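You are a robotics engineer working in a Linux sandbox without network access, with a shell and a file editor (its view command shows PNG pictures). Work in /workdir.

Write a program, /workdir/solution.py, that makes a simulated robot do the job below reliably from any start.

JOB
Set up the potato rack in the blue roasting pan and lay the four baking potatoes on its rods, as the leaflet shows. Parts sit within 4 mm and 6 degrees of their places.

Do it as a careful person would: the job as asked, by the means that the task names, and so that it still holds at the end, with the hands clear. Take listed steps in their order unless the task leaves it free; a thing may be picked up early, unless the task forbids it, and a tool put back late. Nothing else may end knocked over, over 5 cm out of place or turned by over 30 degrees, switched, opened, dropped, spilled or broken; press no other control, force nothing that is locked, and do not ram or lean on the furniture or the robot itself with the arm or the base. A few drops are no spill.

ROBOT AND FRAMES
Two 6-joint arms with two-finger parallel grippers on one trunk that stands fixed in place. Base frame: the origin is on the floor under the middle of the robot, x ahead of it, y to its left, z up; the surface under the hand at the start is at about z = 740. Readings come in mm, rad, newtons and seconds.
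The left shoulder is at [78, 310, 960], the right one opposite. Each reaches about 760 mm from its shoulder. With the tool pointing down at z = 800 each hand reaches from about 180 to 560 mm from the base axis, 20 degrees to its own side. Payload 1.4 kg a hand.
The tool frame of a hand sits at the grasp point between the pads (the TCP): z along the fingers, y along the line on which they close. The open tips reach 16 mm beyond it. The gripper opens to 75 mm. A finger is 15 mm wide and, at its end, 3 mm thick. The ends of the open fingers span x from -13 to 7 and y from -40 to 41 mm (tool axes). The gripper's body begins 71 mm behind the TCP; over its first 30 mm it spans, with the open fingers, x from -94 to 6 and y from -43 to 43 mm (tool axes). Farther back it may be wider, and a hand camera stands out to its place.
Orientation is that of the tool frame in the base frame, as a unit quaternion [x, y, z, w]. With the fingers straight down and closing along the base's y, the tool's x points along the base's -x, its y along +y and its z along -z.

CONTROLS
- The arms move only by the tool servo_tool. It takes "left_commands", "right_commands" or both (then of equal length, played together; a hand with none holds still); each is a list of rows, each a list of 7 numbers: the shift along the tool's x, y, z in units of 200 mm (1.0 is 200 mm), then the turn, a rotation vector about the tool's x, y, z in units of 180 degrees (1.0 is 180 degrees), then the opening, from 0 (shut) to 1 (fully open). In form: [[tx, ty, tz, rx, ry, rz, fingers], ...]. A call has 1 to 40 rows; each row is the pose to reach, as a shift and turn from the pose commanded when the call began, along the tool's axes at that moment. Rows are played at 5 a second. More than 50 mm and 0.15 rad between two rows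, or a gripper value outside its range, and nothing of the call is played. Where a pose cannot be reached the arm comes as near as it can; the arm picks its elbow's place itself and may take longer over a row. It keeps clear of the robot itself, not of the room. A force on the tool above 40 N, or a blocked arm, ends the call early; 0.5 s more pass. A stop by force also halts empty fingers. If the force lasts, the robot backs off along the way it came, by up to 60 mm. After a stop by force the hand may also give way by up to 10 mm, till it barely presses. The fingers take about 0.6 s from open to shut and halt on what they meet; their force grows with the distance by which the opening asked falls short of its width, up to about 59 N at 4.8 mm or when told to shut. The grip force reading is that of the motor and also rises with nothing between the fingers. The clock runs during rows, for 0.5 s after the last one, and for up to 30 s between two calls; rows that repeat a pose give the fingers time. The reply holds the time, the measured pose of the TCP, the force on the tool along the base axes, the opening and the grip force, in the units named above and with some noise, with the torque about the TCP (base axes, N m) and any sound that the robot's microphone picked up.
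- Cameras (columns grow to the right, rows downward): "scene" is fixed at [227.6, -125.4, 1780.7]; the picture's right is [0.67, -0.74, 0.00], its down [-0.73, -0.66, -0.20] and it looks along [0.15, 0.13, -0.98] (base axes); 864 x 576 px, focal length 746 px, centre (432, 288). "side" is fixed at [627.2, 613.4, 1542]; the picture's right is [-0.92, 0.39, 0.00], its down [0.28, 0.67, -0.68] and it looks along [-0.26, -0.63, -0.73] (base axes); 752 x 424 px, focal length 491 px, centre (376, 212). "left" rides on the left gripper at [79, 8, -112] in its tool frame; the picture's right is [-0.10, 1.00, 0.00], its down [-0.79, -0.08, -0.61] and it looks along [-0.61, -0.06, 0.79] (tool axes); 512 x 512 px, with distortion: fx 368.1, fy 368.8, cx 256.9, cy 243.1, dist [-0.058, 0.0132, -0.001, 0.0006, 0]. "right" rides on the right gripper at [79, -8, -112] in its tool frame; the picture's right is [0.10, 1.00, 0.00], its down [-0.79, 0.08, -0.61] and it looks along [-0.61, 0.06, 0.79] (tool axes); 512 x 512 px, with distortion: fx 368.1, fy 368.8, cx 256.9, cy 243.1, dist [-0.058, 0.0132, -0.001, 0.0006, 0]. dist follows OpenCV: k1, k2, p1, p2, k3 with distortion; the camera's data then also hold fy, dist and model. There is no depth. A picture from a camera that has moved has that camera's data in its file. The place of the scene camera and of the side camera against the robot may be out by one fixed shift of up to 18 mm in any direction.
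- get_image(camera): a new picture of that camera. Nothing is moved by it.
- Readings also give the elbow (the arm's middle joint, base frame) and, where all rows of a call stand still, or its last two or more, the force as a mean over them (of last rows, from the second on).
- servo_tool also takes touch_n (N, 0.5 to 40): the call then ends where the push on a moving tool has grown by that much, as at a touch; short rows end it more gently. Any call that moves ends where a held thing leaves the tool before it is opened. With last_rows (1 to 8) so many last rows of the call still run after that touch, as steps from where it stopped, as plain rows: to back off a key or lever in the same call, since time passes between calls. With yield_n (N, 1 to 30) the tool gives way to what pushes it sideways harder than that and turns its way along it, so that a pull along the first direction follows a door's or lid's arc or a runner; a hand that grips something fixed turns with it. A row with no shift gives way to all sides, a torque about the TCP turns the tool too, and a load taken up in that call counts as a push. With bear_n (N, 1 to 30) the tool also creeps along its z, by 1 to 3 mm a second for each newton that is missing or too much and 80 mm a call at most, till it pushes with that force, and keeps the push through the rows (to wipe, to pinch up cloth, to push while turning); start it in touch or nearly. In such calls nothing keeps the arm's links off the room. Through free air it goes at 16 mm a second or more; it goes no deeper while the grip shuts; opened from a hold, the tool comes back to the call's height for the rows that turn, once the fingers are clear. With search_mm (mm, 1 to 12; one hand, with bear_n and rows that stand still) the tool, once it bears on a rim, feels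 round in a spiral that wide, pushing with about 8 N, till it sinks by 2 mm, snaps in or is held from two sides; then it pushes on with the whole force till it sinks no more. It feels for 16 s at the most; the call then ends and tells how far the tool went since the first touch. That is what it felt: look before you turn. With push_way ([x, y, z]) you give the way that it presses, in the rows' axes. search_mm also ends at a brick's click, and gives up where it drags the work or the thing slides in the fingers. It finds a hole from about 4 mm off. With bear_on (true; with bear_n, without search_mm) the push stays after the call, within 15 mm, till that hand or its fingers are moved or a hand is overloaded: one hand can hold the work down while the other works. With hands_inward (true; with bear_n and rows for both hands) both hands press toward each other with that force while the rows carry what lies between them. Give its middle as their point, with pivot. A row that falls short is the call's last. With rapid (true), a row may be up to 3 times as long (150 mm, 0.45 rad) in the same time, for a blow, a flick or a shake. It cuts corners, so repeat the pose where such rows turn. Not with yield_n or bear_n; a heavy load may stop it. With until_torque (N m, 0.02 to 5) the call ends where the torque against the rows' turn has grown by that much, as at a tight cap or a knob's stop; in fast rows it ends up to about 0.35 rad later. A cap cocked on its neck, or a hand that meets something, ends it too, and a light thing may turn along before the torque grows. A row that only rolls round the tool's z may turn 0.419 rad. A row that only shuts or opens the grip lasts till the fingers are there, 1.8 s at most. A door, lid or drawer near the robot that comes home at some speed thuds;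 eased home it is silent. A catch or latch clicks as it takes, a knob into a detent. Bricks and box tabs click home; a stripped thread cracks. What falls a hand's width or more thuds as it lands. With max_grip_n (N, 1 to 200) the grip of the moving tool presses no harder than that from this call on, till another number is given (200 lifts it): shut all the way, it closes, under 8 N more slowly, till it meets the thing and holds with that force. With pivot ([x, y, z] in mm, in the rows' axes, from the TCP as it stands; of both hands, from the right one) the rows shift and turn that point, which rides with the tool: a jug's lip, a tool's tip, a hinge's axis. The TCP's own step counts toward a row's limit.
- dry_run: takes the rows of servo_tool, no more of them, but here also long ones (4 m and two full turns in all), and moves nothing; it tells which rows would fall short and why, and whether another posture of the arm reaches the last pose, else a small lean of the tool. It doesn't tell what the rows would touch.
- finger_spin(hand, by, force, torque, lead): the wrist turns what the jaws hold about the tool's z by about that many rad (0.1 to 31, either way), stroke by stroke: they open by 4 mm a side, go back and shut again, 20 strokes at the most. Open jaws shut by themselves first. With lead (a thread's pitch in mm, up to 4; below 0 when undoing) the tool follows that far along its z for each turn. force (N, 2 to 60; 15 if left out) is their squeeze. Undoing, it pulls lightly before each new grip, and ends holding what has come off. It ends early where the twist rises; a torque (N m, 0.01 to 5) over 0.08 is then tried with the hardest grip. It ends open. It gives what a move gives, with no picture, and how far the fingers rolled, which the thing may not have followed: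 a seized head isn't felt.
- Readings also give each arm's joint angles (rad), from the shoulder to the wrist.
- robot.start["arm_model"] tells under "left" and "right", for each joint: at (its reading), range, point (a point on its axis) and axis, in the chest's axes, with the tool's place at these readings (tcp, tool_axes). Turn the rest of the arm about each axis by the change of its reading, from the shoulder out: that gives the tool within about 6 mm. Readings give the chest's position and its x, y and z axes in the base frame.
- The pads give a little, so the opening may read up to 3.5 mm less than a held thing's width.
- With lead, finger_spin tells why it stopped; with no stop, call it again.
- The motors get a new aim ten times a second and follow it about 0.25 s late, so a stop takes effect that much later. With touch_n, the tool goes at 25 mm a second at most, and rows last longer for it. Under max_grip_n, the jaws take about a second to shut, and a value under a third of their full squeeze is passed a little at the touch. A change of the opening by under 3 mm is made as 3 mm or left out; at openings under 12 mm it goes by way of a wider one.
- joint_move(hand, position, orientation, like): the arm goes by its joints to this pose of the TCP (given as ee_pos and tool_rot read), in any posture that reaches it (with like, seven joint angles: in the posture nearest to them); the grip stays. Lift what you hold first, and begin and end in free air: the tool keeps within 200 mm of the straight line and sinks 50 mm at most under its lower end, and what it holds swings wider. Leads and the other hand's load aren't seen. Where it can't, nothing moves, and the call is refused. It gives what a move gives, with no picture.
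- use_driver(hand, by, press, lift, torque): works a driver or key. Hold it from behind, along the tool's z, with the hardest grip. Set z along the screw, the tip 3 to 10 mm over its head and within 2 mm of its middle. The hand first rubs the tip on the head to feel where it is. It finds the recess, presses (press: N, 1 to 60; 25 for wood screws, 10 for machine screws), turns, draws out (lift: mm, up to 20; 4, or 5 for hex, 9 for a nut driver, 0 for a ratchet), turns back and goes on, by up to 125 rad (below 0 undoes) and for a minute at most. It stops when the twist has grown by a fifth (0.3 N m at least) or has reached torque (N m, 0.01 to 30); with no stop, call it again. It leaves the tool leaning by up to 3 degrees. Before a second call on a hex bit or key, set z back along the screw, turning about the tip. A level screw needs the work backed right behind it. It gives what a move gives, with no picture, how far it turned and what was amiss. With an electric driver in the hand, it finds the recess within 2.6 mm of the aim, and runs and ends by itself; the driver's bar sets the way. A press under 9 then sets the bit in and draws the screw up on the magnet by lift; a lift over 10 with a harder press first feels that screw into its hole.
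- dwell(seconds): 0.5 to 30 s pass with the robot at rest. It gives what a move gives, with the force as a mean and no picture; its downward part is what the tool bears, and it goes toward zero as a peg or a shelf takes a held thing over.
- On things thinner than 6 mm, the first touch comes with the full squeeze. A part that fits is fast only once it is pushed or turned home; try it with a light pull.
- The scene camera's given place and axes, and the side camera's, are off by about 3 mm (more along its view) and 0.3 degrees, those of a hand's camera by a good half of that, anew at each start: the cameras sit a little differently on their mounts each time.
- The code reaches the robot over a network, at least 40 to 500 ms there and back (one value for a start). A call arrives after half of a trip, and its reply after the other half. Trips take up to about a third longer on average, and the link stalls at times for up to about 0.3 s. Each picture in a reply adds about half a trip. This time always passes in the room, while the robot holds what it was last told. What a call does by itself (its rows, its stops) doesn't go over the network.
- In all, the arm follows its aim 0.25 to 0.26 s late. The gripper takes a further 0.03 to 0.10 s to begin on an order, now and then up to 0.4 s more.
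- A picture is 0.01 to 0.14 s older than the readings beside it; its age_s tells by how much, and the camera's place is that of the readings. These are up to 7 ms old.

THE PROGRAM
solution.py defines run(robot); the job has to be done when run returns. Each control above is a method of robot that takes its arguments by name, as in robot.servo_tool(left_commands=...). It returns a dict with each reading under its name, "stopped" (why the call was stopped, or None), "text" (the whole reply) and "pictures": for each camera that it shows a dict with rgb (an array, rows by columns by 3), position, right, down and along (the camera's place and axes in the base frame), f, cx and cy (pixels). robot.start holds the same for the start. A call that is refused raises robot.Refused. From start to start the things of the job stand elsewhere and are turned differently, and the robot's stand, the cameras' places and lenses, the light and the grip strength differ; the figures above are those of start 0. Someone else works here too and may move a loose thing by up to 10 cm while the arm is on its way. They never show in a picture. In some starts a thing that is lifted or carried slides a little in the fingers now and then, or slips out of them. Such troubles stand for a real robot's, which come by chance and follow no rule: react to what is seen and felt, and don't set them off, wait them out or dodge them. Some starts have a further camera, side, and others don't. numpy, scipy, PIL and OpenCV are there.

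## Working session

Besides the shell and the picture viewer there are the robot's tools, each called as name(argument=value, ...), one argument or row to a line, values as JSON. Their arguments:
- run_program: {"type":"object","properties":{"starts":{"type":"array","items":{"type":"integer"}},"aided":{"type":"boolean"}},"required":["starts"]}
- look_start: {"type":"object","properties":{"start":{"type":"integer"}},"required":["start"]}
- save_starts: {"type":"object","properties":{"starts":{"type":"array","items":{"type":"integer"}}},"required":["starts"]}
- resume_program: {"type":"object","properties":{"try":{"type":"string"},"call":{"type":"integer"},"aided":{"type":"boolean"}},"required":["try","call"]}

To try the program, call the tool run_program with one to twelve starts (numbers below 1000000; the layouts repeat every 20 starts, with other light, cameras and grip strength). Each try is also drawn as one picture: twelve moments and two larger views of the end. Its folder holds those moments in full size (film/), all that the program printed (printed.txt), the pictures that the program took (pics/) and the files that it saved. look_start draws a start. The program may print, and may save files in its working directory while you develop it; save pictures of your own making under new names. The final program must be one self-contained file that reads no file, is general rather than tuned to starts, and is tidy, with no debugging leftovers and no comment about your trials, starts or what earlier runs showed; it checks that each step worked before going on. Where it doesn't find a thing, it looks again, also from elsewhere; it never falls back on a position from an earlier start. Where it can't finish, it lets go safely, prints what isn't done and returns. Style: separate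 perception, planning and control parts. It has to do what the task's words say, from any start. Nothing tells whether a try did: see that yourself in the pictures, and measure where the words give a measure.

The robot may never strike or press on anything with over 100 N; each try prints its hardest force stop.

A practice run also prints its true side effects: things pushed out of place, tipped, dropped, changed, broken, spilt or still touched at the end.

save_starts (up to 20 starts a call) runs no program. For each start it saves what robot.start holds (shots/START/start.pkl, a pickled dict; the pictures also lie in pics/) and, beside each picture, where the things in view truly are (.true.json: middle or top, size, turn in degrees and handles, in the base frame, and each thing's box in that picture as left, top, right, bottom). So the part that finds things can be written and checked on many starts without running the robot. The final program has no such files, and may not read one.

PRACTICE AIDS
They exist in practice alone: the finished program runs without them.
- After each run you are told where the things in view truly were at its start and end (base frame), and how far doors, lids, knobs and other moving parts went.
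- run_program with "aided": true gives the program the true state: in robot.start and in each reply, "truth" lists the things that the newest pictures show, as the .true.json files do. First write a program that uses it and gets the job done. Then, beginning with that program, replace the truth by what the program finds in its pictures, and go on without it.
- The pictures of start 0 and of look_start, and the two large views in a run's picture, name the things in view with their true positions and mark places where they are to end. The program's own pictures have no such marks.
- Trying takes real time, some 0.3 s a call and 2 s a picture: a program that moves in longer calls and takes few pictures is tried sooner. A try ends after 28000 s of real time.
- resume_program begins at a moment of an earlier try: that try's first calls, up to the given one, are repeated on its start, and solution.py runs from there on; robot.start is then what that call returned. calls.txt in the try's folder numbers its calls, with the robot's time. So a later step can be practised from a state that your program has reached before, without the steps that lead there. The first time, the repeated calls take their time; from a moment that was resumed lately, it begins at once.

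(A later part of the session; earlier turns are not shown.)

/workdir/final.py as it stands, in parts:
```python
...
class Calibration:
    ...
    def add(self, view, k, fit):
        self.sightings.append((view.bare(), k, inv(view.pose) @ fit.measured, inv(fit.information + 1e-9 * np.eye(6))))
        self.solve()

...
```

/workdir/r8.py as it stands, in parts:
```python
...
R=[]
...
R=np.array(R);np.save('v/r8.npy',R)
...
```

run_program(
  starts=[80,81,82,83,84,85,86,87,88,89],
)

```text
start 80: the program ran to its end; ended at 623 s after 378 calls; force stops 0; side effects: none; picture: runs/040_start80/film.png
truly, at the start (base frame, mm): roasting pan middle [535.0, -57.0, 754.0], turned -91.0 degrees; notched plate middle [350.0, -19.0, 772.0], turned -103.0 degrees; notched plate middle [396.0, -30.0, 772.0], turned -103.0 degrees; rack rod middle [490.0, -260.0, 762.0], turned -16.0 degrees; rack rod middle [481.0, -291.0, 762.0], turned -16.0 degrees; rack rod middle [472.0, -323.0, 762.0], turned -16.0 degrees; rack rod middle [464.0, -355.0, 762.0], turned -16.0 degrees; baking potato middle [434.0, 140.0, 760.0], turned -6.0 degrees; baking potato middle [436.0, 238.0, 760.0], turned 175.0 degrees; baking potato middle [561.0, 150.0, 760.0], turned -178.0 degrees; baking potato middle [560.0, 228.0, 760.0], turned 7.0 degrees; spacer sleeve middle [380.0, -530.0, 761.0], turned -90.0 degrees; spacer sleeve middle [380.0, -600.0, 761.0], turned -90.0 degrees; ricing disc middle [480.0, -500.0, 761.0], turned -90.0 degrees; disc rest middle [480.0, -500.0, 750.0], turned -90.0 degrees; press plunger middle [480.0, -600.0, 797.0], turned -90.0 degrees
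truly, at the end (base frame, mm): roasting pan middle [535.0, -57.0, 754.0], turned -91.0 degrees; notched plate middle [532.0, -168.0, 770.0], turned 179.0 degrees; notched plate middle [536.0, 53.0, 770.0], turned -1.0 degrees; rack rod middle [512.0, -58.0, 788.0], turned 89.0 degrees; rack rod middle [478.0, -56.0, 788.0], turned 89.0 degrees; rack rod middle [590.0, -59.0, 788.0], turned 89.0 degrees; rack rod middle [554.0, -58.0, 788.0], turned 89.0 degrees; baking potato middle [573.0, -4.0, 808.0], turned 90.0 degrees; baking potato middle [572.0, -112.0, 808.0], turned 92.0 degrees; baking potato middle [495.0, -109.0, 808.0], turned 90.0 degrees; baking potato middle [497.0, -3.0, 809.0], turned -89.0 degrees; spacer sleeve middle [380.0, -530.0, 761.0], turned -90.0 degrees; spacer sleeve middle [380.0, -600.0, 761.0], turned -90.0 degrees; ricing disc middle [480.0, -500.0, 761.0], turned -90.0 degrees; disc rest middle [480.0, -500.0, 750.0], turned -90.0 degrees; rod rest middle [476.0, -308.0, 751.0], turned -105.0 degrees
Trouble with the right plate: the move ended early: stopped in row 7 (right hand): the held thing left the tool; the commanded pose is now the measured one
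The job is done.

start 81: the program ran to its end; ended at 617 s after 381 calls; force stops 0; side effects: none; picture: runs/040_start81/film.png
truly, at the start (base frame, mm): roasting pan middle [585.0, 0.0, 754.0], turned -90.0 degrees; notched plate middle [394.0, 27.0, 772.0], turned -80.0 degrees; notched plate middle [441.0, 35.0, 772.0], turned -80.0 degrees; rack rod middle [490.0, -190.0, 762.0], turned 11.0 degrees; rack rod middle [496.0, -223.0, 762.0], turned 11.0 degrees; rack rod middle [502.0, -255.0, 762.0], turned 11.0 degrees; rack rod middle [508.0, -287.0, 762.0], turned 11.0 degrees; baking potato middle [484.0, 190.0, 760.0], turned -6.0 degrees; baking potato middle [486.0, 288.0, 760.0], turned 175.0 degrees; baking potato middle [611.0, 200.0, 760.0], turned -178.0 degrees; baking potato middle [610.0, 278.0, 760.0], turned 7.0 degrees; spacer sleeve middle [430.0, -480.0, 761.0], turned -90.0 degrees; spacer sleeve middle [430.0, -550.0, 761.0], turned -90.0 degrees; ricing disc middle [530.0, -450.0, 761.0], turned -90.0 degrees; disc rest middle [530.0, -450.0, 750.0], turned -90.0 degrees; press plunger middle [530.0, -550.0, 797.0], turned -90.0 degrees
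truly, at the end (base frame, mm): roasting pan middle [585.0, 0.0, 754.0], turned -90.0 degrees; notched plate middle [584.0, 110.0, 770.0], turned 0.0 degrees; notched plate middle [586.0, -110.0, 770.0], turned 180.0 degrees; rack rod middle [565.0, -1.0, 788.0], turned 90.0 degrees; rack rod middle [530.0, 0.0, 788.0], turned 90.0 degrees; rack rod middle [641.0, 0.0, 788.0], turned 90.0 degrees; rack rod middle [606.0, 0.0, 788.0], turned 90.0 degrees; baking potato middle [549.0, -53.0, 808.0], turned 91.0 degrees; baking potato middle [624.0, 50.0, 808.0], turned 94.0 degrees; baking potato middle [624.0, -52.0, 808.0], turned 92.0 degrees; baking potato middle [547.0, 53.0, 808.0], turned -88.0 degrees; spacer sleeve middle [430.0, -480.0, 761.0], turned -90.0 degrees; spacer sleeve middle [430.0, -550.0, 761.0], turned -90.0 degrees; ricing disc middle [530.0, -450.0, 761.0], turned -90.0 degrees; disc rest middle [530.0, -450.0, 750.0], turned -90.0 degrees; press plunger middle [530.0, -550.0, 797.0], turned -90.0 degrees
The job is done.

start 82: the program ran to its end; ended at 756 s after 411 calls; force stops 0; side effects: none; picture: runs/040_start82/film.png
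truly, at the start (base frame, mm): roasting pan middle [567.0, -14.0, 754.0], turned -91.0 degrees; notched plate middle [373.0, 32.0, 772.0], turned -93.0 degrees; notched plate middle [421.0, 30.0, 772.0], turned -93.0 degrees; rack rod middle [518.0, -225.0, 762.0], turned 4.0 degrees; rack rod middle [521.0, -258.0, 762.0], turned 4.0 degrees; rack rod middle [523.0, -291.0, 762.0], turned 4.0 degrees; rack rod middle [525.0, -324.0, 762.0], turned 4.0 degrees; baking potato middle [484.0, 190.0, 760.0], turned -6.0 degrees; baking potato middle [486.0, 288.0, 760.0], turned 175.0 degrees; baking potato middle [611.0, 200.0, 760.0], turned -178.0 degrees; baking potato middle [610.0, 278.0, 760.0], turned 7.0 degrees; spacer sleeve middle [430.0, -480.0, 761.0], turned -90.0 degrees; spacer sleeve middle [430.0, -550.0, 761.0], turned -90.0 degrees; ricing disc middle [530.0, -450.0, 761.0], turned -90.0 degrees; disc rest middle [530.0, -450.0, 750.0], turned -90.0 degrees; press plunger middle [530.0, -550.0, 797.0], turned -90.0 degrees
truly, at the end (base frame, mm): roasting pan middle [567.0, -14.0, 754.0], turned -91.0 degrees; notched plate middle [569.0, 96.0, 770.0], turned -1.0 degrees; notched plate middle [565.0, -124.0, 770.0], turned 179.0 degrees; rack rod middle [545.0, -14.0, 788.0], turned 89.0 degrees; rack rod middle [511.0, -13.0, 788.0], turned 89.0 degrees; rack rod middle [622.0, -15.0, 788.0], turned 89.0 degrees; rack rod middle [587.0, -14.0, 788.0], turned 89.0 degrees; baking potato middle [528.0, -66.0, 808.0], turned 90.0 degrees; baking potato middle [603.0, -67.0, 808.0], turned 91.0 degrees; baking potato middle [606.0, 38.0, 808.0], turned 90.0 degrees; baking potato middle [528.0, 38.0, 808.0], turned -88.0 degrees; spacer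 sleeve middle [430.0, -480.0, 761.0], turned -90.0 degrees; spacer sleeve middle [430.0, -550.0, 761.0], turned -90.0 degrees; ricing disc middle [530.0, -450.0, 761.0], turned -90.0 degrees; disc rest middle [530.0, -450.0, 750.0], turned -90.0 degrees; press plunger middle [530.0, -550.0, 797.0], turned -90.0 degrees
The job is done.

start 83: the program ran to its end; ended at 512 s after 332 calls; force stops 0; side effects: none; picture: runs/040_start83/film.png
truly, at the start (base frame, mm): roasting pan middle [535.0, 0.0, 754.0], turned -90.0 degrees; notched plate middle [331.0, -12.0, 772.0], turned -96.0 degrees; notched plate middle [379.0, -18.0, 772.0], turned -96.0 degrees; rack rod middle [453.0, -218.0, 762.0], turned -8.0 degrees; rack rod middle [448.0, -251.0, 762.0], turned -8.0 degrees; rack rod middle [443.0, -284.0, 762.0], turned -8.0 degrees; rack rod middle [438.0, -316.0, 762.0], turned -8.0 degrees; baking potato middle [434.0, 190.0, 760.0], turned -6.0 degrees; baking potato middle [436.0, 288.0, 760.0], turned 175.0 degrees; baking potato middle [561.0, 200.0, 760.0], turned -178.0 degrees; baking potato middle [560.0, 278.0, 760.0], turned 7.0 degrees; plate holder middle [355.0, -15.0, 749.0], turned -96.0 degrees; rod rest middle [445.0, -268.0, 751.0], turned -98.0 degrees
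truly, at the end (base frame, mm): roasting pan middle [535.0, 0.0, 754.0], turned -90.0 degrees; notched plate middle [534.0, 110.0, 770.0], turned 0.0 degrees; notched plate middle [534.0, -110.0, 770.0], turned 180.0 degrees; rack rod middle [513.0, -2.0, 788.0], turned 90.0 degrees; rack rod middle [478.0, -1.0, 788.0], turned 90.0 degrees; rack rod middle [589.0, 1.0, 788.0], turned 90.0 degrees; rack rod middle [555.0, 0.0, 788.0], turned 90.0 degrees; baking potato middle [496.0, 52.0, 809.0], turned -88.0 degrees; baking potato middle [573.0, -53.0, 808.0], turned 93.0 degrees; baking potato middle [573.0, 50.0, 809.0], turned 91.0 degrees; baking potato middle [495.0, -50.0, 809.0], turned -88.0 degrees; spacer sleeve middle [380.0, -480.0, 761.0], turned -90.0 degrees; spacer sleeve middle [380.0, -550.0, 761.0], turned -90.0 degrees; ricing disc middle [480.0, -450.0, 761.0], turned -90.0 degrees; disc rest middle [480.0, -450.0, 750.0], turned -90.0 degrees; press plunger middle [480.0, -550.0, 797.0], turned -90.0 degrees
Trouble with the potatoes: the rack isn't where it was
The job is done.

start 84: the program ran to its end; ended at 593 s after 404 calls; force stops 0; side effects: none; picture: runs/040_start84/film.png
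truly, at the start (base frame, mm): roasting pan middle [564.0, -57.0, 754.0], turned -93.0 degrees; notched plate middle [390.0, -11.0, 772.0], turned -92.0 degrees; notched plate middle [438.0, -13.0, 772.0], turned -92.0 degrees; rack rod middle [539.0, -283.0, 762.0], turned -12.0 degrees; rack rod middle [532.0, -315.0, 762.0], turned -12.0 degrees; rack rod middle [525.0, -347.0, 762.0], turned -12.0 degrees; rack rod middle [518.0, -380.0, 762.0], turned -12.0 degrees; baking potato middle [484.0, 140.0, 760.0], turned -6.0 degrees; baking potato middle [486.0, 238.0, 760.0], turned 175.0 degrees; baking potato middle [611.0, 150.0, 760.0], turned -178.0 degrees; baking potato middle [610.0, 228.0, 760.0], turned 7.0 degrees; plate holder middle [414.0, -12.0, 749.0], turned -92.0 degrees; rod rest middle [528.0, -332.0, 751.0], turned -102.0 degrees
truly, at the end (base frame, mm): roasting pan middle [564.0, -57.0, 754.0], turned -93.0 degrees; notched plate middle [569.0, 53.0, 770.0], turned -3.0 degrees; notched plate middle [558.0, -167.0, 770.0], turned 177.0 degrees; rack rod middle [543.0, -57.0, 788.0], turned 87.0 degrees; rack rod middle [508.0, -54.0, 788.0], turned 87.0 degrees; rack rod middle [619.0, -59.0, 788.0], turned 87.0 degrees; rack rod middle [584.0, -59.0, 788.0], turned 87.0 degrees; baking potato middle [605.0, -7.0, 808.0], turned 88.0 degrees; baking potato middle [599.0, -111.0, 808.0], turned 89.0 degrees; baking potato middle [523.0, -106.0, 808.0], turned 89.0 degrees; baking potato middle [528.0, -3.0, 808.0], turned -90.0 degrees; spacer sleeve middle [430.0, -530.0, 761.0], turned -90.0 degrees; spacer sleeve middle [430.0, -600.0, 761.0], turned -90.0 degrees; ricing disc middle [530.0, -500.0, 761.0], turned -90.0 degrees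; disc rest middle [530.0, -500.0, 750.0], turned -90.0 degrees; rod rest middle [528.0, -332.0, 751.0], turned -102.0 degrees
Trouble with the potatoes: the rack isn't where it was
The job is done.

start 85: the program ran to its end; ended at 695 s after 478 calls; force stops 0; side effects: none; picture: runs/040_start85/film.png
truly, at the start (base frame, mm): roasting pan middle [585.0, -50.0, 754.0], turned -90.0 degrees; notched plate middle [370.0, -16.0, 772.0], turned -89.0 degrees; notched plate middle [418.0, -16.0, 772.0], turned -89.0 degrees; rack rod middle [490.0, -261.0, 762.0], turned -2.0 degrees; rack rod middle [489.0, -294.0, 762.0], turned -2.0 degrees; rack rod middle [487.0, -327.0, 762.0], turned -2.0 degrees; rack rod middle [486.0, -360.0, 762.0], turned -2.0 degrees; baking potato middle [484.0, 140.0, 760.0], turned -6.0 degrees; baking potato middle [486.0, 238.0, 760.0], turned 175.0 degrees; baking potato middle [611.0, 150.0, 760.0], turned -178.0 degrees; baking potato middle [610.0, 228.0, 760.0], turned 7.0 degrees; spacer sleeve middle [430.0, -530.0, 761.0], turned -90.0 degrees; spacer sleeve middle [430.0, -600.0, 761.0], turned -90.0 degrees; ricing disc middle [530.0, -500.0, 761.0], turned -90.0 degrees; disc rest middle [530.0, -500.0, 750.0], turned -90.0 degrees; rod rest middle [488.0, -311.0, 751.0], turned -92.0 degrees
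truly, at the end (base frame, mm): roasting pan middle [585.0, -50.0, 754.0], turned -90.0 degrees; notched plate middle [584.0, 60.0, 770.0], turned 0.0 degrees; notched plate middle [584.0, -160.0, 770.0], turned 180.0 degrees; rack rod middle [564.0, -50.0, 788.0], turned 90.0 degrees; rack rod middle [528.0, -50.0, 788.0], turned 90.0 degrees; rack rod middle [640.0, -51.0, 788.0], turned 90.0 degrees; rack rod middle [604.0, -50.0, 788.0], turned 90.0 degrees; baking potato middle [623.0, 4.0, 808.0], turned 91.0 degrees; baking potato middle [623.0, -104.0, 808.0], turned 91.0 degrees; baking potato middle [547.0, -104.0, 808.0], turned 92.0 degrees; baking potato middle [546.0, 2.0, 808.0], turned -88.0 degrees; spacer sleeve middle [430.0, -530.0, 761.0], turned -90.0 degrees; spacer sleeve middle [430.0, -600.0, 761.0], turned -90.0 degrees; rod rest middle [488.0, -310.0, 751.0], turned -92.0 degrees; ricing disc middle [530.0, -500.0, 761.0], turned -90.0 degrees; disc rest middle [530.0, -500.0, 750.0], turned -90.0 degrees
The job is done.

start 86: the program ran to its end; ended at 492 s after 309 calls; force stops 0; side effects: none; picture: runs/040_start86/film.png
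truly, at the start (base frame, mm): roasting pan middle [523.0, -8.0, 754.0], turned -88.0 degrees; notched plate middle [329.0, -19.0, 772.0], turned -92.0 degrees; notched plate middle [377.0, -21.0, 772.0], turned -92.0 degrees; rack rod middle [500.0, -204.0, 762.0], turned 2.0 degrees; rack rod middle [501.0, -237.0, 762.0], turned 2.0 degrees; rack rod middle [502.0, -270.0, 762.0], turned 2.0 degrees; rack rod middle [504.0, -303.0, 762.0], turned 2.0 degrees; baking potato middle [434.0, 190.0, 760.0], turned -6.0 degrees; baking potato middle [436.0, 288.0, 760.0], turned 175.0 degrees; baking potato middle [561.0, 200.0, 760.0], turned -178.0 degrees; baking potato middle [560.0, 278.0, 760.0], turned 7.0 degrees; plate holder middle [353.0, -20.0, 749.0], turned -92.0 degrees; rod rest middle [502.0, -254.0, 751.0], turned -88.0 degrees; spacer sleeve middle [380.0, -480.0, 761.0], turned -90.0 degrees; ricing disc middle [480.0, -450.0, 761.0], turned -90.0 degrees; disc rest middle [480.0, -450.0, 750.0], turned -90.0 degrees
truly, at the end (base frame, mm): roasting pan middle [523.0, -8.0, 754.0], turned -88.0 degrees; notched plate middle [518.0, 102.0, 770.0], turned 2.0 degrees; notched plate middle [525.0, -118.0, 770.0], turned -178.0 degrees; rack rod middle [500.0, -10.0, 788.0], turned 92.0 degrees; rack rod middle [466.0, -10.0, 788.0], turned 92.0 degrees; rack rod middle [577.0, -5.0, 788.0], turned 92.0 degrees; rack rod middle [542.0, -7.0, 788.0], turned 92.0 degrees; baking potato middle [481.0, 43.0, 809.0], turned -86.0 degrees; baking potato middle [562.0, -59.0, 808.0], turned 94.0 degrees; baking potato middle [559.0, 45.0, 808.0], turned 93.0 degrees; baking potato middle [484.0, -61.0, 809.0], turned -86.0 degrees; spacer sleeve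 middle [380.0, -480.0, 761.0], turned -90.0 degrees; spacer sleeve middle [380.0, -550.0, 761.0], turned -90.0 degrees; ricing disc middle [480.0, -450.0, 761.0], turned -90.0 degrees; disc rest middle [480.0, -450.0, 750.0], turned -90.0 degrees; press plunger middle [480.0, -550.0, 797.0], turned -90.0 degrees
The job is done.

start 87: the program ran to its end; ended at 648 s after 415 calls; force stops 0; side effects: none; picture: runs/040_start87/film.png
truly, at the start (base frame, mm): roasting pan middle [574.0, -107.0, 754.0], turned -94.0 degrees; notched plate middle [384.0, -150.0, 772.0], turned -85.0 degrees; notched plate middle [432.0, -146.0, 772.0], turned -85.0 degrees; rack rod middle [517.0, -319.0, 762.0], turned -3.0 degrees; rack rod middle [516.0, -352.0, 762.0], turned -3.0 degrees; rack rod middle [514.0, -384.0, 762.0], turned -3.0 degrees; rack rod middle [512.0, -417.0, 762.0], turned -3.0 degrees; baking potato middle [484.0, 90.0, 760.0], turned -6.0 degrees; baking potato middle [486.0, 188.0, 760.0], turned 175.0 degrees; baking potato middle [611.0, 100.0, 760.0], turned -178.0 degrees; baking potato middle [610.0, 178.0, 760.0], turned 7.0 degrees; spacer sleeve middle [430.0, -580.0, 761.0], turned -90.0 degrees; spacer sleeve middle [430.0, -650.0, 761.0], turned -90.0 degrees; ricing disc middle [530.0, -550.0, 761.0], turned -90.0 degrees; disc rest middle [530.0, -550.0, 750.0], turned -90.0 degrees; rod rest middle [515.0, -369.0, 751.0], turned -93.0 degrees
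truly, at the end (base frame, mm): roasting pan middle [559.0, -134.0, 754.0], turned -94.0 degrees; notched plate middle [566.0, -24.0, 770.0], turned -4.0 degrees; notched plate middle [551.0, -243.0, 770.0], turned 176.0 degrees; rack rod middle [538.0, -133.0, 788.0], turned 86.0 degrees; rack rod middle [503.0, -130.0, 788.0], turned 86.0 degrees; rack rod middle [614.0, -138.0, 788.0], turned 86.0 degrees; rack rod middle [579.0, -134.0, 788.0], turned 86.0 degrees; baking potato middle [602.0, -86.0, 808.0], turned 86.0 degrees; baking potato middle [593.0, -189.0, 808.0], turned 87.0 degrees; baking potato middle [517.0, -183.0, 808.0], turned 87.0 degrees; baking potato middle [523.0, -77.0, 808.0], turned -92.0 degrees; spacer sleeve middle [430.0, -580.0, 761.0], turned -90.0 degrees; rod rest middle [515.0, -369.0, 751.0], turned -93.0 degrees; spacer sleeve middle [430.0, -650.0, 761.0], turned -90.0 degrees; ricing disc middle [530.0, -550.0, 761.0], turned -90.0 degrees; disc rest middle [530.0, -550.0, 750.0], turned -90.0 degrees
Trouble with finding the things: the pan was moved meanwhile
The job is done.

start 88: the program ran to its end; ended at 597 s after 433 calls; force stops 0; side effects: none; picture: runs/040_start88/film.png
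truly, at the start (base frame, mm): roasting pan middle [575.0, 46.0, 754.0], turned -90.0 degrees; notched plate middle [399.0, 46.0, 772.0], turned -98.0 degrees; notched plate middle [446.0, 40.0, 772.0], turned -98.0 degrees; rack rod middle [489.0, -138.0, 762.0], turned 11.0 degrees; rack rod middle [495.0, -170.0, 762.0], turned 11.0 degrees; rack rod middle [502.0, -203.0, 762.0], turned 11.0 degrees; rack rod middle [508.0, -235.0, 762.0], turned 11.0 degrees; baking potato middle [484.0, 240.0, 760.0], turned -6.0 degrees; baking potato middle [486.0, 338.0, 760.0], turned 175.0 degrees; baking potato middle [611.0, 250.0, 760.0], turned -178.0 degrees; baking potato middle [610.0, 328.0, 760.0], turned 7.0 degrees; spacer sleeve middle [430.0, -430.0, 761.0], turned -90.0 degrees; spacer sleeve middle [430.0, -500.0, 761.0], turned -90.0 degrees; ricing disc middle [530.0, -400.0, 761.0], turned -90.0 degrees; press plunger middle [530.0, -500.0, 797.0], turned -90.0 degrees; disc rest middle [530.0, -400.0, 750.0], turned -90.0 degrees
truly, at the end (base frame, mm): roasting pan middle [575.0, 46.0, 754.0], turned -90.0 degrees; notched plate middle [573.0, 156.0, 770.0], turned 0.0 degrees; notched plate middle [574.0, -64.0, 770.0], turned -180.0 degrees; rack rod middle [552.0, 46.0, 788.0], turned 90.0 degrees; rack rod middle [518.0, 47.0, 788.0], turned 90.0 degrees; rack rod middle [629.0, 46.0, 788.0], turned 90.0 degrees; rack rod middle [594.0, 47.0, 788.0], turned 90.0 degrees; baking potato middle [535.0, -6.0, 809.0], turned -88.0 degrees; baking potato middle [613.0, -5.0, 808.0], turned 92.0 degrees; baking potato middle [610.0, 98.0, 808.0], turned 92.0 degrees; baking potato middle [535.0, 98.0, 809.0], turned -88.0 degrees; spacer sleeve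 middle [430.0, -430.0, 761.0], turned -90.0 degrees; spacer sleeve middle [430.0, -500.0, 761.0], turned -90.0 degrees; ricing disc middle [530.0, -400.0, 761.0], turned -90.0 degrees; press plunger middle [530.0, -500.0, 797.0], turned -90.0 degrees; disc rest middle [530.0, -400.0, 750.0], turned -90.0 degrees
The job is done.

start 89: the program ran to its end; ended at 448 s after 319 calls; force stops 0; side effects: none; picture: runs/040_start89/film.png
truly, at the start (base frame, mm): roasting pan middle [585.0, 50.0, 754.0], turned -90.0 degrees; notched plate middle [395.0, -10.0, 772.0], turned -102.0 degrees; notched plate middle [442.0, -20.0, 772.0], turned -102.0 degrees; rack rod middle [497.0, -172.0, 762.0], turned 11.0 degrees; rack rod middle [503.0, -204.0, 762.0], turned 11.0 degrees; rack rod middle [509.0, -237.0, 762.0], turned 11.0 degrees; rack rod middle [516.0, -269.0, 762.0], turned 11.0 degrees; baking potato middle [484.0, 240.0, 760.0], turned -6.0 degrees; baking potato middle [486.0, 338.0, 760.0], turned 175.0 degrees; baking potato middle [611.0, 250.0, 760.0], turned -178.0 degrees; baking potato middle [610.0, 328.0, 760.0], turned 7.0 degrees; plate holder middle [418.0, -15.0, 749.0], turned -102.0 degrees; rod rest middle [506.0, -221.0, 751.0], turned -79.0 degrees; spacer sleeve middle [430.0, -430.0, 761.0], turned -90.0 degrees; ricing disc middle [530.0, -400.0, 761.0], turned -90.0 degrees; disc rest middle [530.0, -400.0, 750.0], turned -90.0 degrees
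truly, at the end (base frame, mm): roasting pan middle [585.0, 50.0, 754.0], turned -90.0 degrees; notched plate middle [584.0, 160.0, 770.0], turned 0.0 degrees; notched plate middle [584.0, -60.0, 770.0], turned 180.0 degrees; rack rod middle [562.0, 49.0, 788.0], turned 90.0 degrees; rack rod middle [529.0, 50.0, 788.0], turned 90.0 degrees; rack rod middle [639.0, 49.0, 788.0], turned 90.0 degrees; rack rod middle [605.0, 49.0, 788.0], turned 90.0 degrees; baking potato middle [545.0, 102.0, 809.0], turned -89.0 degrees; baking potato middle [623.0, -3.0, 808.0], turned 92.0 degrees; baking potato middle [622.0, 101.0, 809.0], turned 92.0 degrees; baking potato middle [545.0, -2.0, 809.0], turned -88.0 degrees; spacer sleeve middle [430.0, -430.0, 761.0], turned -90.0 degrees; spacer sleeve middle [430.0, -500.0, 761.0], turned -90.0 degrees; ricing disc middle [530.0, -400.0, 761.0], turned -90.0 degrees; press plunger middle [530.0, -500.0, 797.0], turned -90.0 degrees; disc rest middle [530.0, -400.0, 750.0], turned -90.0 degrees
The job is done.
```

```bash
cd /workdir && ls runs/040_start80 runs/040_start80/film | head -30; cat > meas.py <<'E'
import numpy as np,sys
D={
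80:((535,-57,-91),[(532,-168,770,179),(536,53,770,-1)],[(512,-58,788,89),(478,-56,788,89),(590,-59,788,89),(554,-58,788,89)],[(573,-4,808,90),(572,-112,808,92),(495,-109,808,90),(497,-3,809,-89)]),
81:((585,0,-90),[(584,110,770,0),(586,-110,770,180)],[(565,-1,788,90),(530,0,788,90),(641,0,788,90),(606,0,788,90)],[(549,-53,808,91),(624,50,808,94),(624,-52,808,92),(547,53,808,-88)]),
82:((567,-14,-91),[(569,96,770,-1),(565,-124,770,179)],[(545,-14,788,89),(511,-13,788,89),(622,-15,788,89),(587,-14,788,89)],[(528,-66,808,90),(603,-67,808,91),(606,38,808,90),(528,38,808,-88)]),
83:((535,0,-90),[(534,110,770,0),(534,-110,770,180)],[(513,-2,788,90),(478,-1,788,90),(589,1,788,90),(555,0,788,90)],[(496,52,809,-88),(573,-53,808,93),(573,50,809,91),(495,-50,809,-88)]),
84:((564,-57,-93),[(569,53,770,-3),(558,-167,770,177)],[(543,-57,788,87),(508,-54,788,87),(619,-59,788,87),(584,-59,788,87)],[(605,-7,808,88),(599,-111,808,89),(523,-106,808,89),(528,-3,808,-90)]),
85:((585,-50,-90),[(584,60,770,0),(584,-160,770,180)],[(564,-50,788,90),(528,-50,788,90),(640,-51,788,90),(604,-50,788,90)],[(623,4,808,91),(623,-104,808,91),(547,-104,808,92),(546,2,808,-88)]),
86:((523,-8,-88),[(518,102,770,2),(525,-118,770,-178)],[(500,-10,788,92),(466,-10,788,92),(577,-5,788,92),(542,-7,788,92)],[(481,43,809,-86),(562,-59,808,94),(559,45,808,93),(484,-61,809,-86)]),
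87:((559,-134,-94),[(566,-24,770,-4),(551,-243,770,176)],[(538,-133,788,86),(503,-130,788,86),(614,-138,788,86),(579,-134,788,86)],[(602,-86,808,86),(593,-189,808,87),(517,-183,808,87),(523,-77,808,-92)]),
88:((575,46,-90),[(573,156,770,0),(574,-64,770,-180)],[(552,46,788,90),(518,47,788,90),(629,46,788,90),(594,47,788,90)],[(535,-6,809,-88),(613,-5,808,92),(610,98,808,92),(535,98,809,-88)]),
89:((585,50,-90),[(584,160,770,0),(584,-60,770,180)],[(562,49,788,90),(529,50,788,90),(639,49,788,90),(605,49,788,90)],[(545,102,809,-89),(623,-3,808,92),(622,101,809,92),(545,-2,809,-88)]),
}
T=[([(0,110,770),(0,-110,770)],0),([(x,0,788) for x in(-55,-21,21,55)],90),([(x,y,808) for x in(-38,38) for y in(-52,52)],90)]
for s,(pan,*G) in D.items():
    a=np.radians(pan[2]+90);R=np.array([[np.cos(a),np.sin(a)],[-np.sin(a),np.cos(a)]]);o=[]
    for g,(tg,yaw) in zip(G,T):
        d=[];an=[];used=set()
        for p in g:
            q=np.r_[R@(np.array(p[:2])-pan[:2]),p[2]];e=np.linalg.norm(np.array(tg)-q,axis=1);used.add(e.argmin());d.append(e.min())
            an.append(abs((p[3]-(pan[2]+90)-yaw+90)%180-90))
        o.append(f"{max(d):.1f}mm {max(an):.0f}deg n={len(used)}")
    print(s,' | '.join(o))
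E
python3 meas.py; for s in 80 81 82 83 84 85 86 87 88 89; do echo -n "$s: "; tr '\n' '|' < runs/040_start$s/printed.txt; echo; done
```

```text
runs/040_start80:
calls.txt
film
film.png
pics
printed.txt
solution.py

runs/040_start80/film:
00_0s.png
01_27s.png
02_60s.png
03_76s.png
04_105s.png
05_144s.png
06_189s.png
07_265s.png
08_329s.png
09_414s.png
10_575s.png
11_623s.png
80 1.5mm 0deg n=2 | 2.4mm 0deg n=4 | 2.3mm 3deg n=4
81 1.0mm 0deg n=2 | 1.4mm 0deg n=4 | 2.2mm 4deg n=4
82 0.1mm 0deg n=2 | 1.1mm 0deg n=4 | 2.0mm 3deg n=4
83 1.0mm 0deg n=2 | 2.2mm 0deg n=4 | 3.0mm 3deg n=4
84 0.8mm 0deg n=2 | 1.3mm 0deg n=4 | 1.0mm 3deg n=4
85 1.0mm 0deg n=2 | 2.0mm 0deg n=4 | 2.0mm 2deg n=4
86 1.8mm 0deg n=2 | 2.4mm 0deg n=4 | 3.0mm 2deg n=4
87 0.8mm 0deg n=2 | 1.7mm 0deg n=4 | 3.0mm 2deg n=4
88 2.0mm 0deg n=2 | 2.2mm 0deg n=4 | 3.0mm 2deg n=4
89 1.0mm 0deg n=2 | 2.2mm 0deg n=4 | 2.2mm 2deg n=4
80: Trouble with the right plate: the move ended early: stopped in row 7 (right hand): the held thing left the tool; the commanded pose is now the measured one|The job is done.|
81: The job is done.|
82: The job is done.|
83: Trouble with the potatoes: the rack isn't where it was|The job is done.|
84: Trouble with the potatoes: the rack isn't where it was|The job is done.|
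85: The job is done.|
86: The job is done.|
87: Trouble with finding the things: the pan was moved meanwhile|The job is done.|
88: The job is done.|
89: The job is done.|
```

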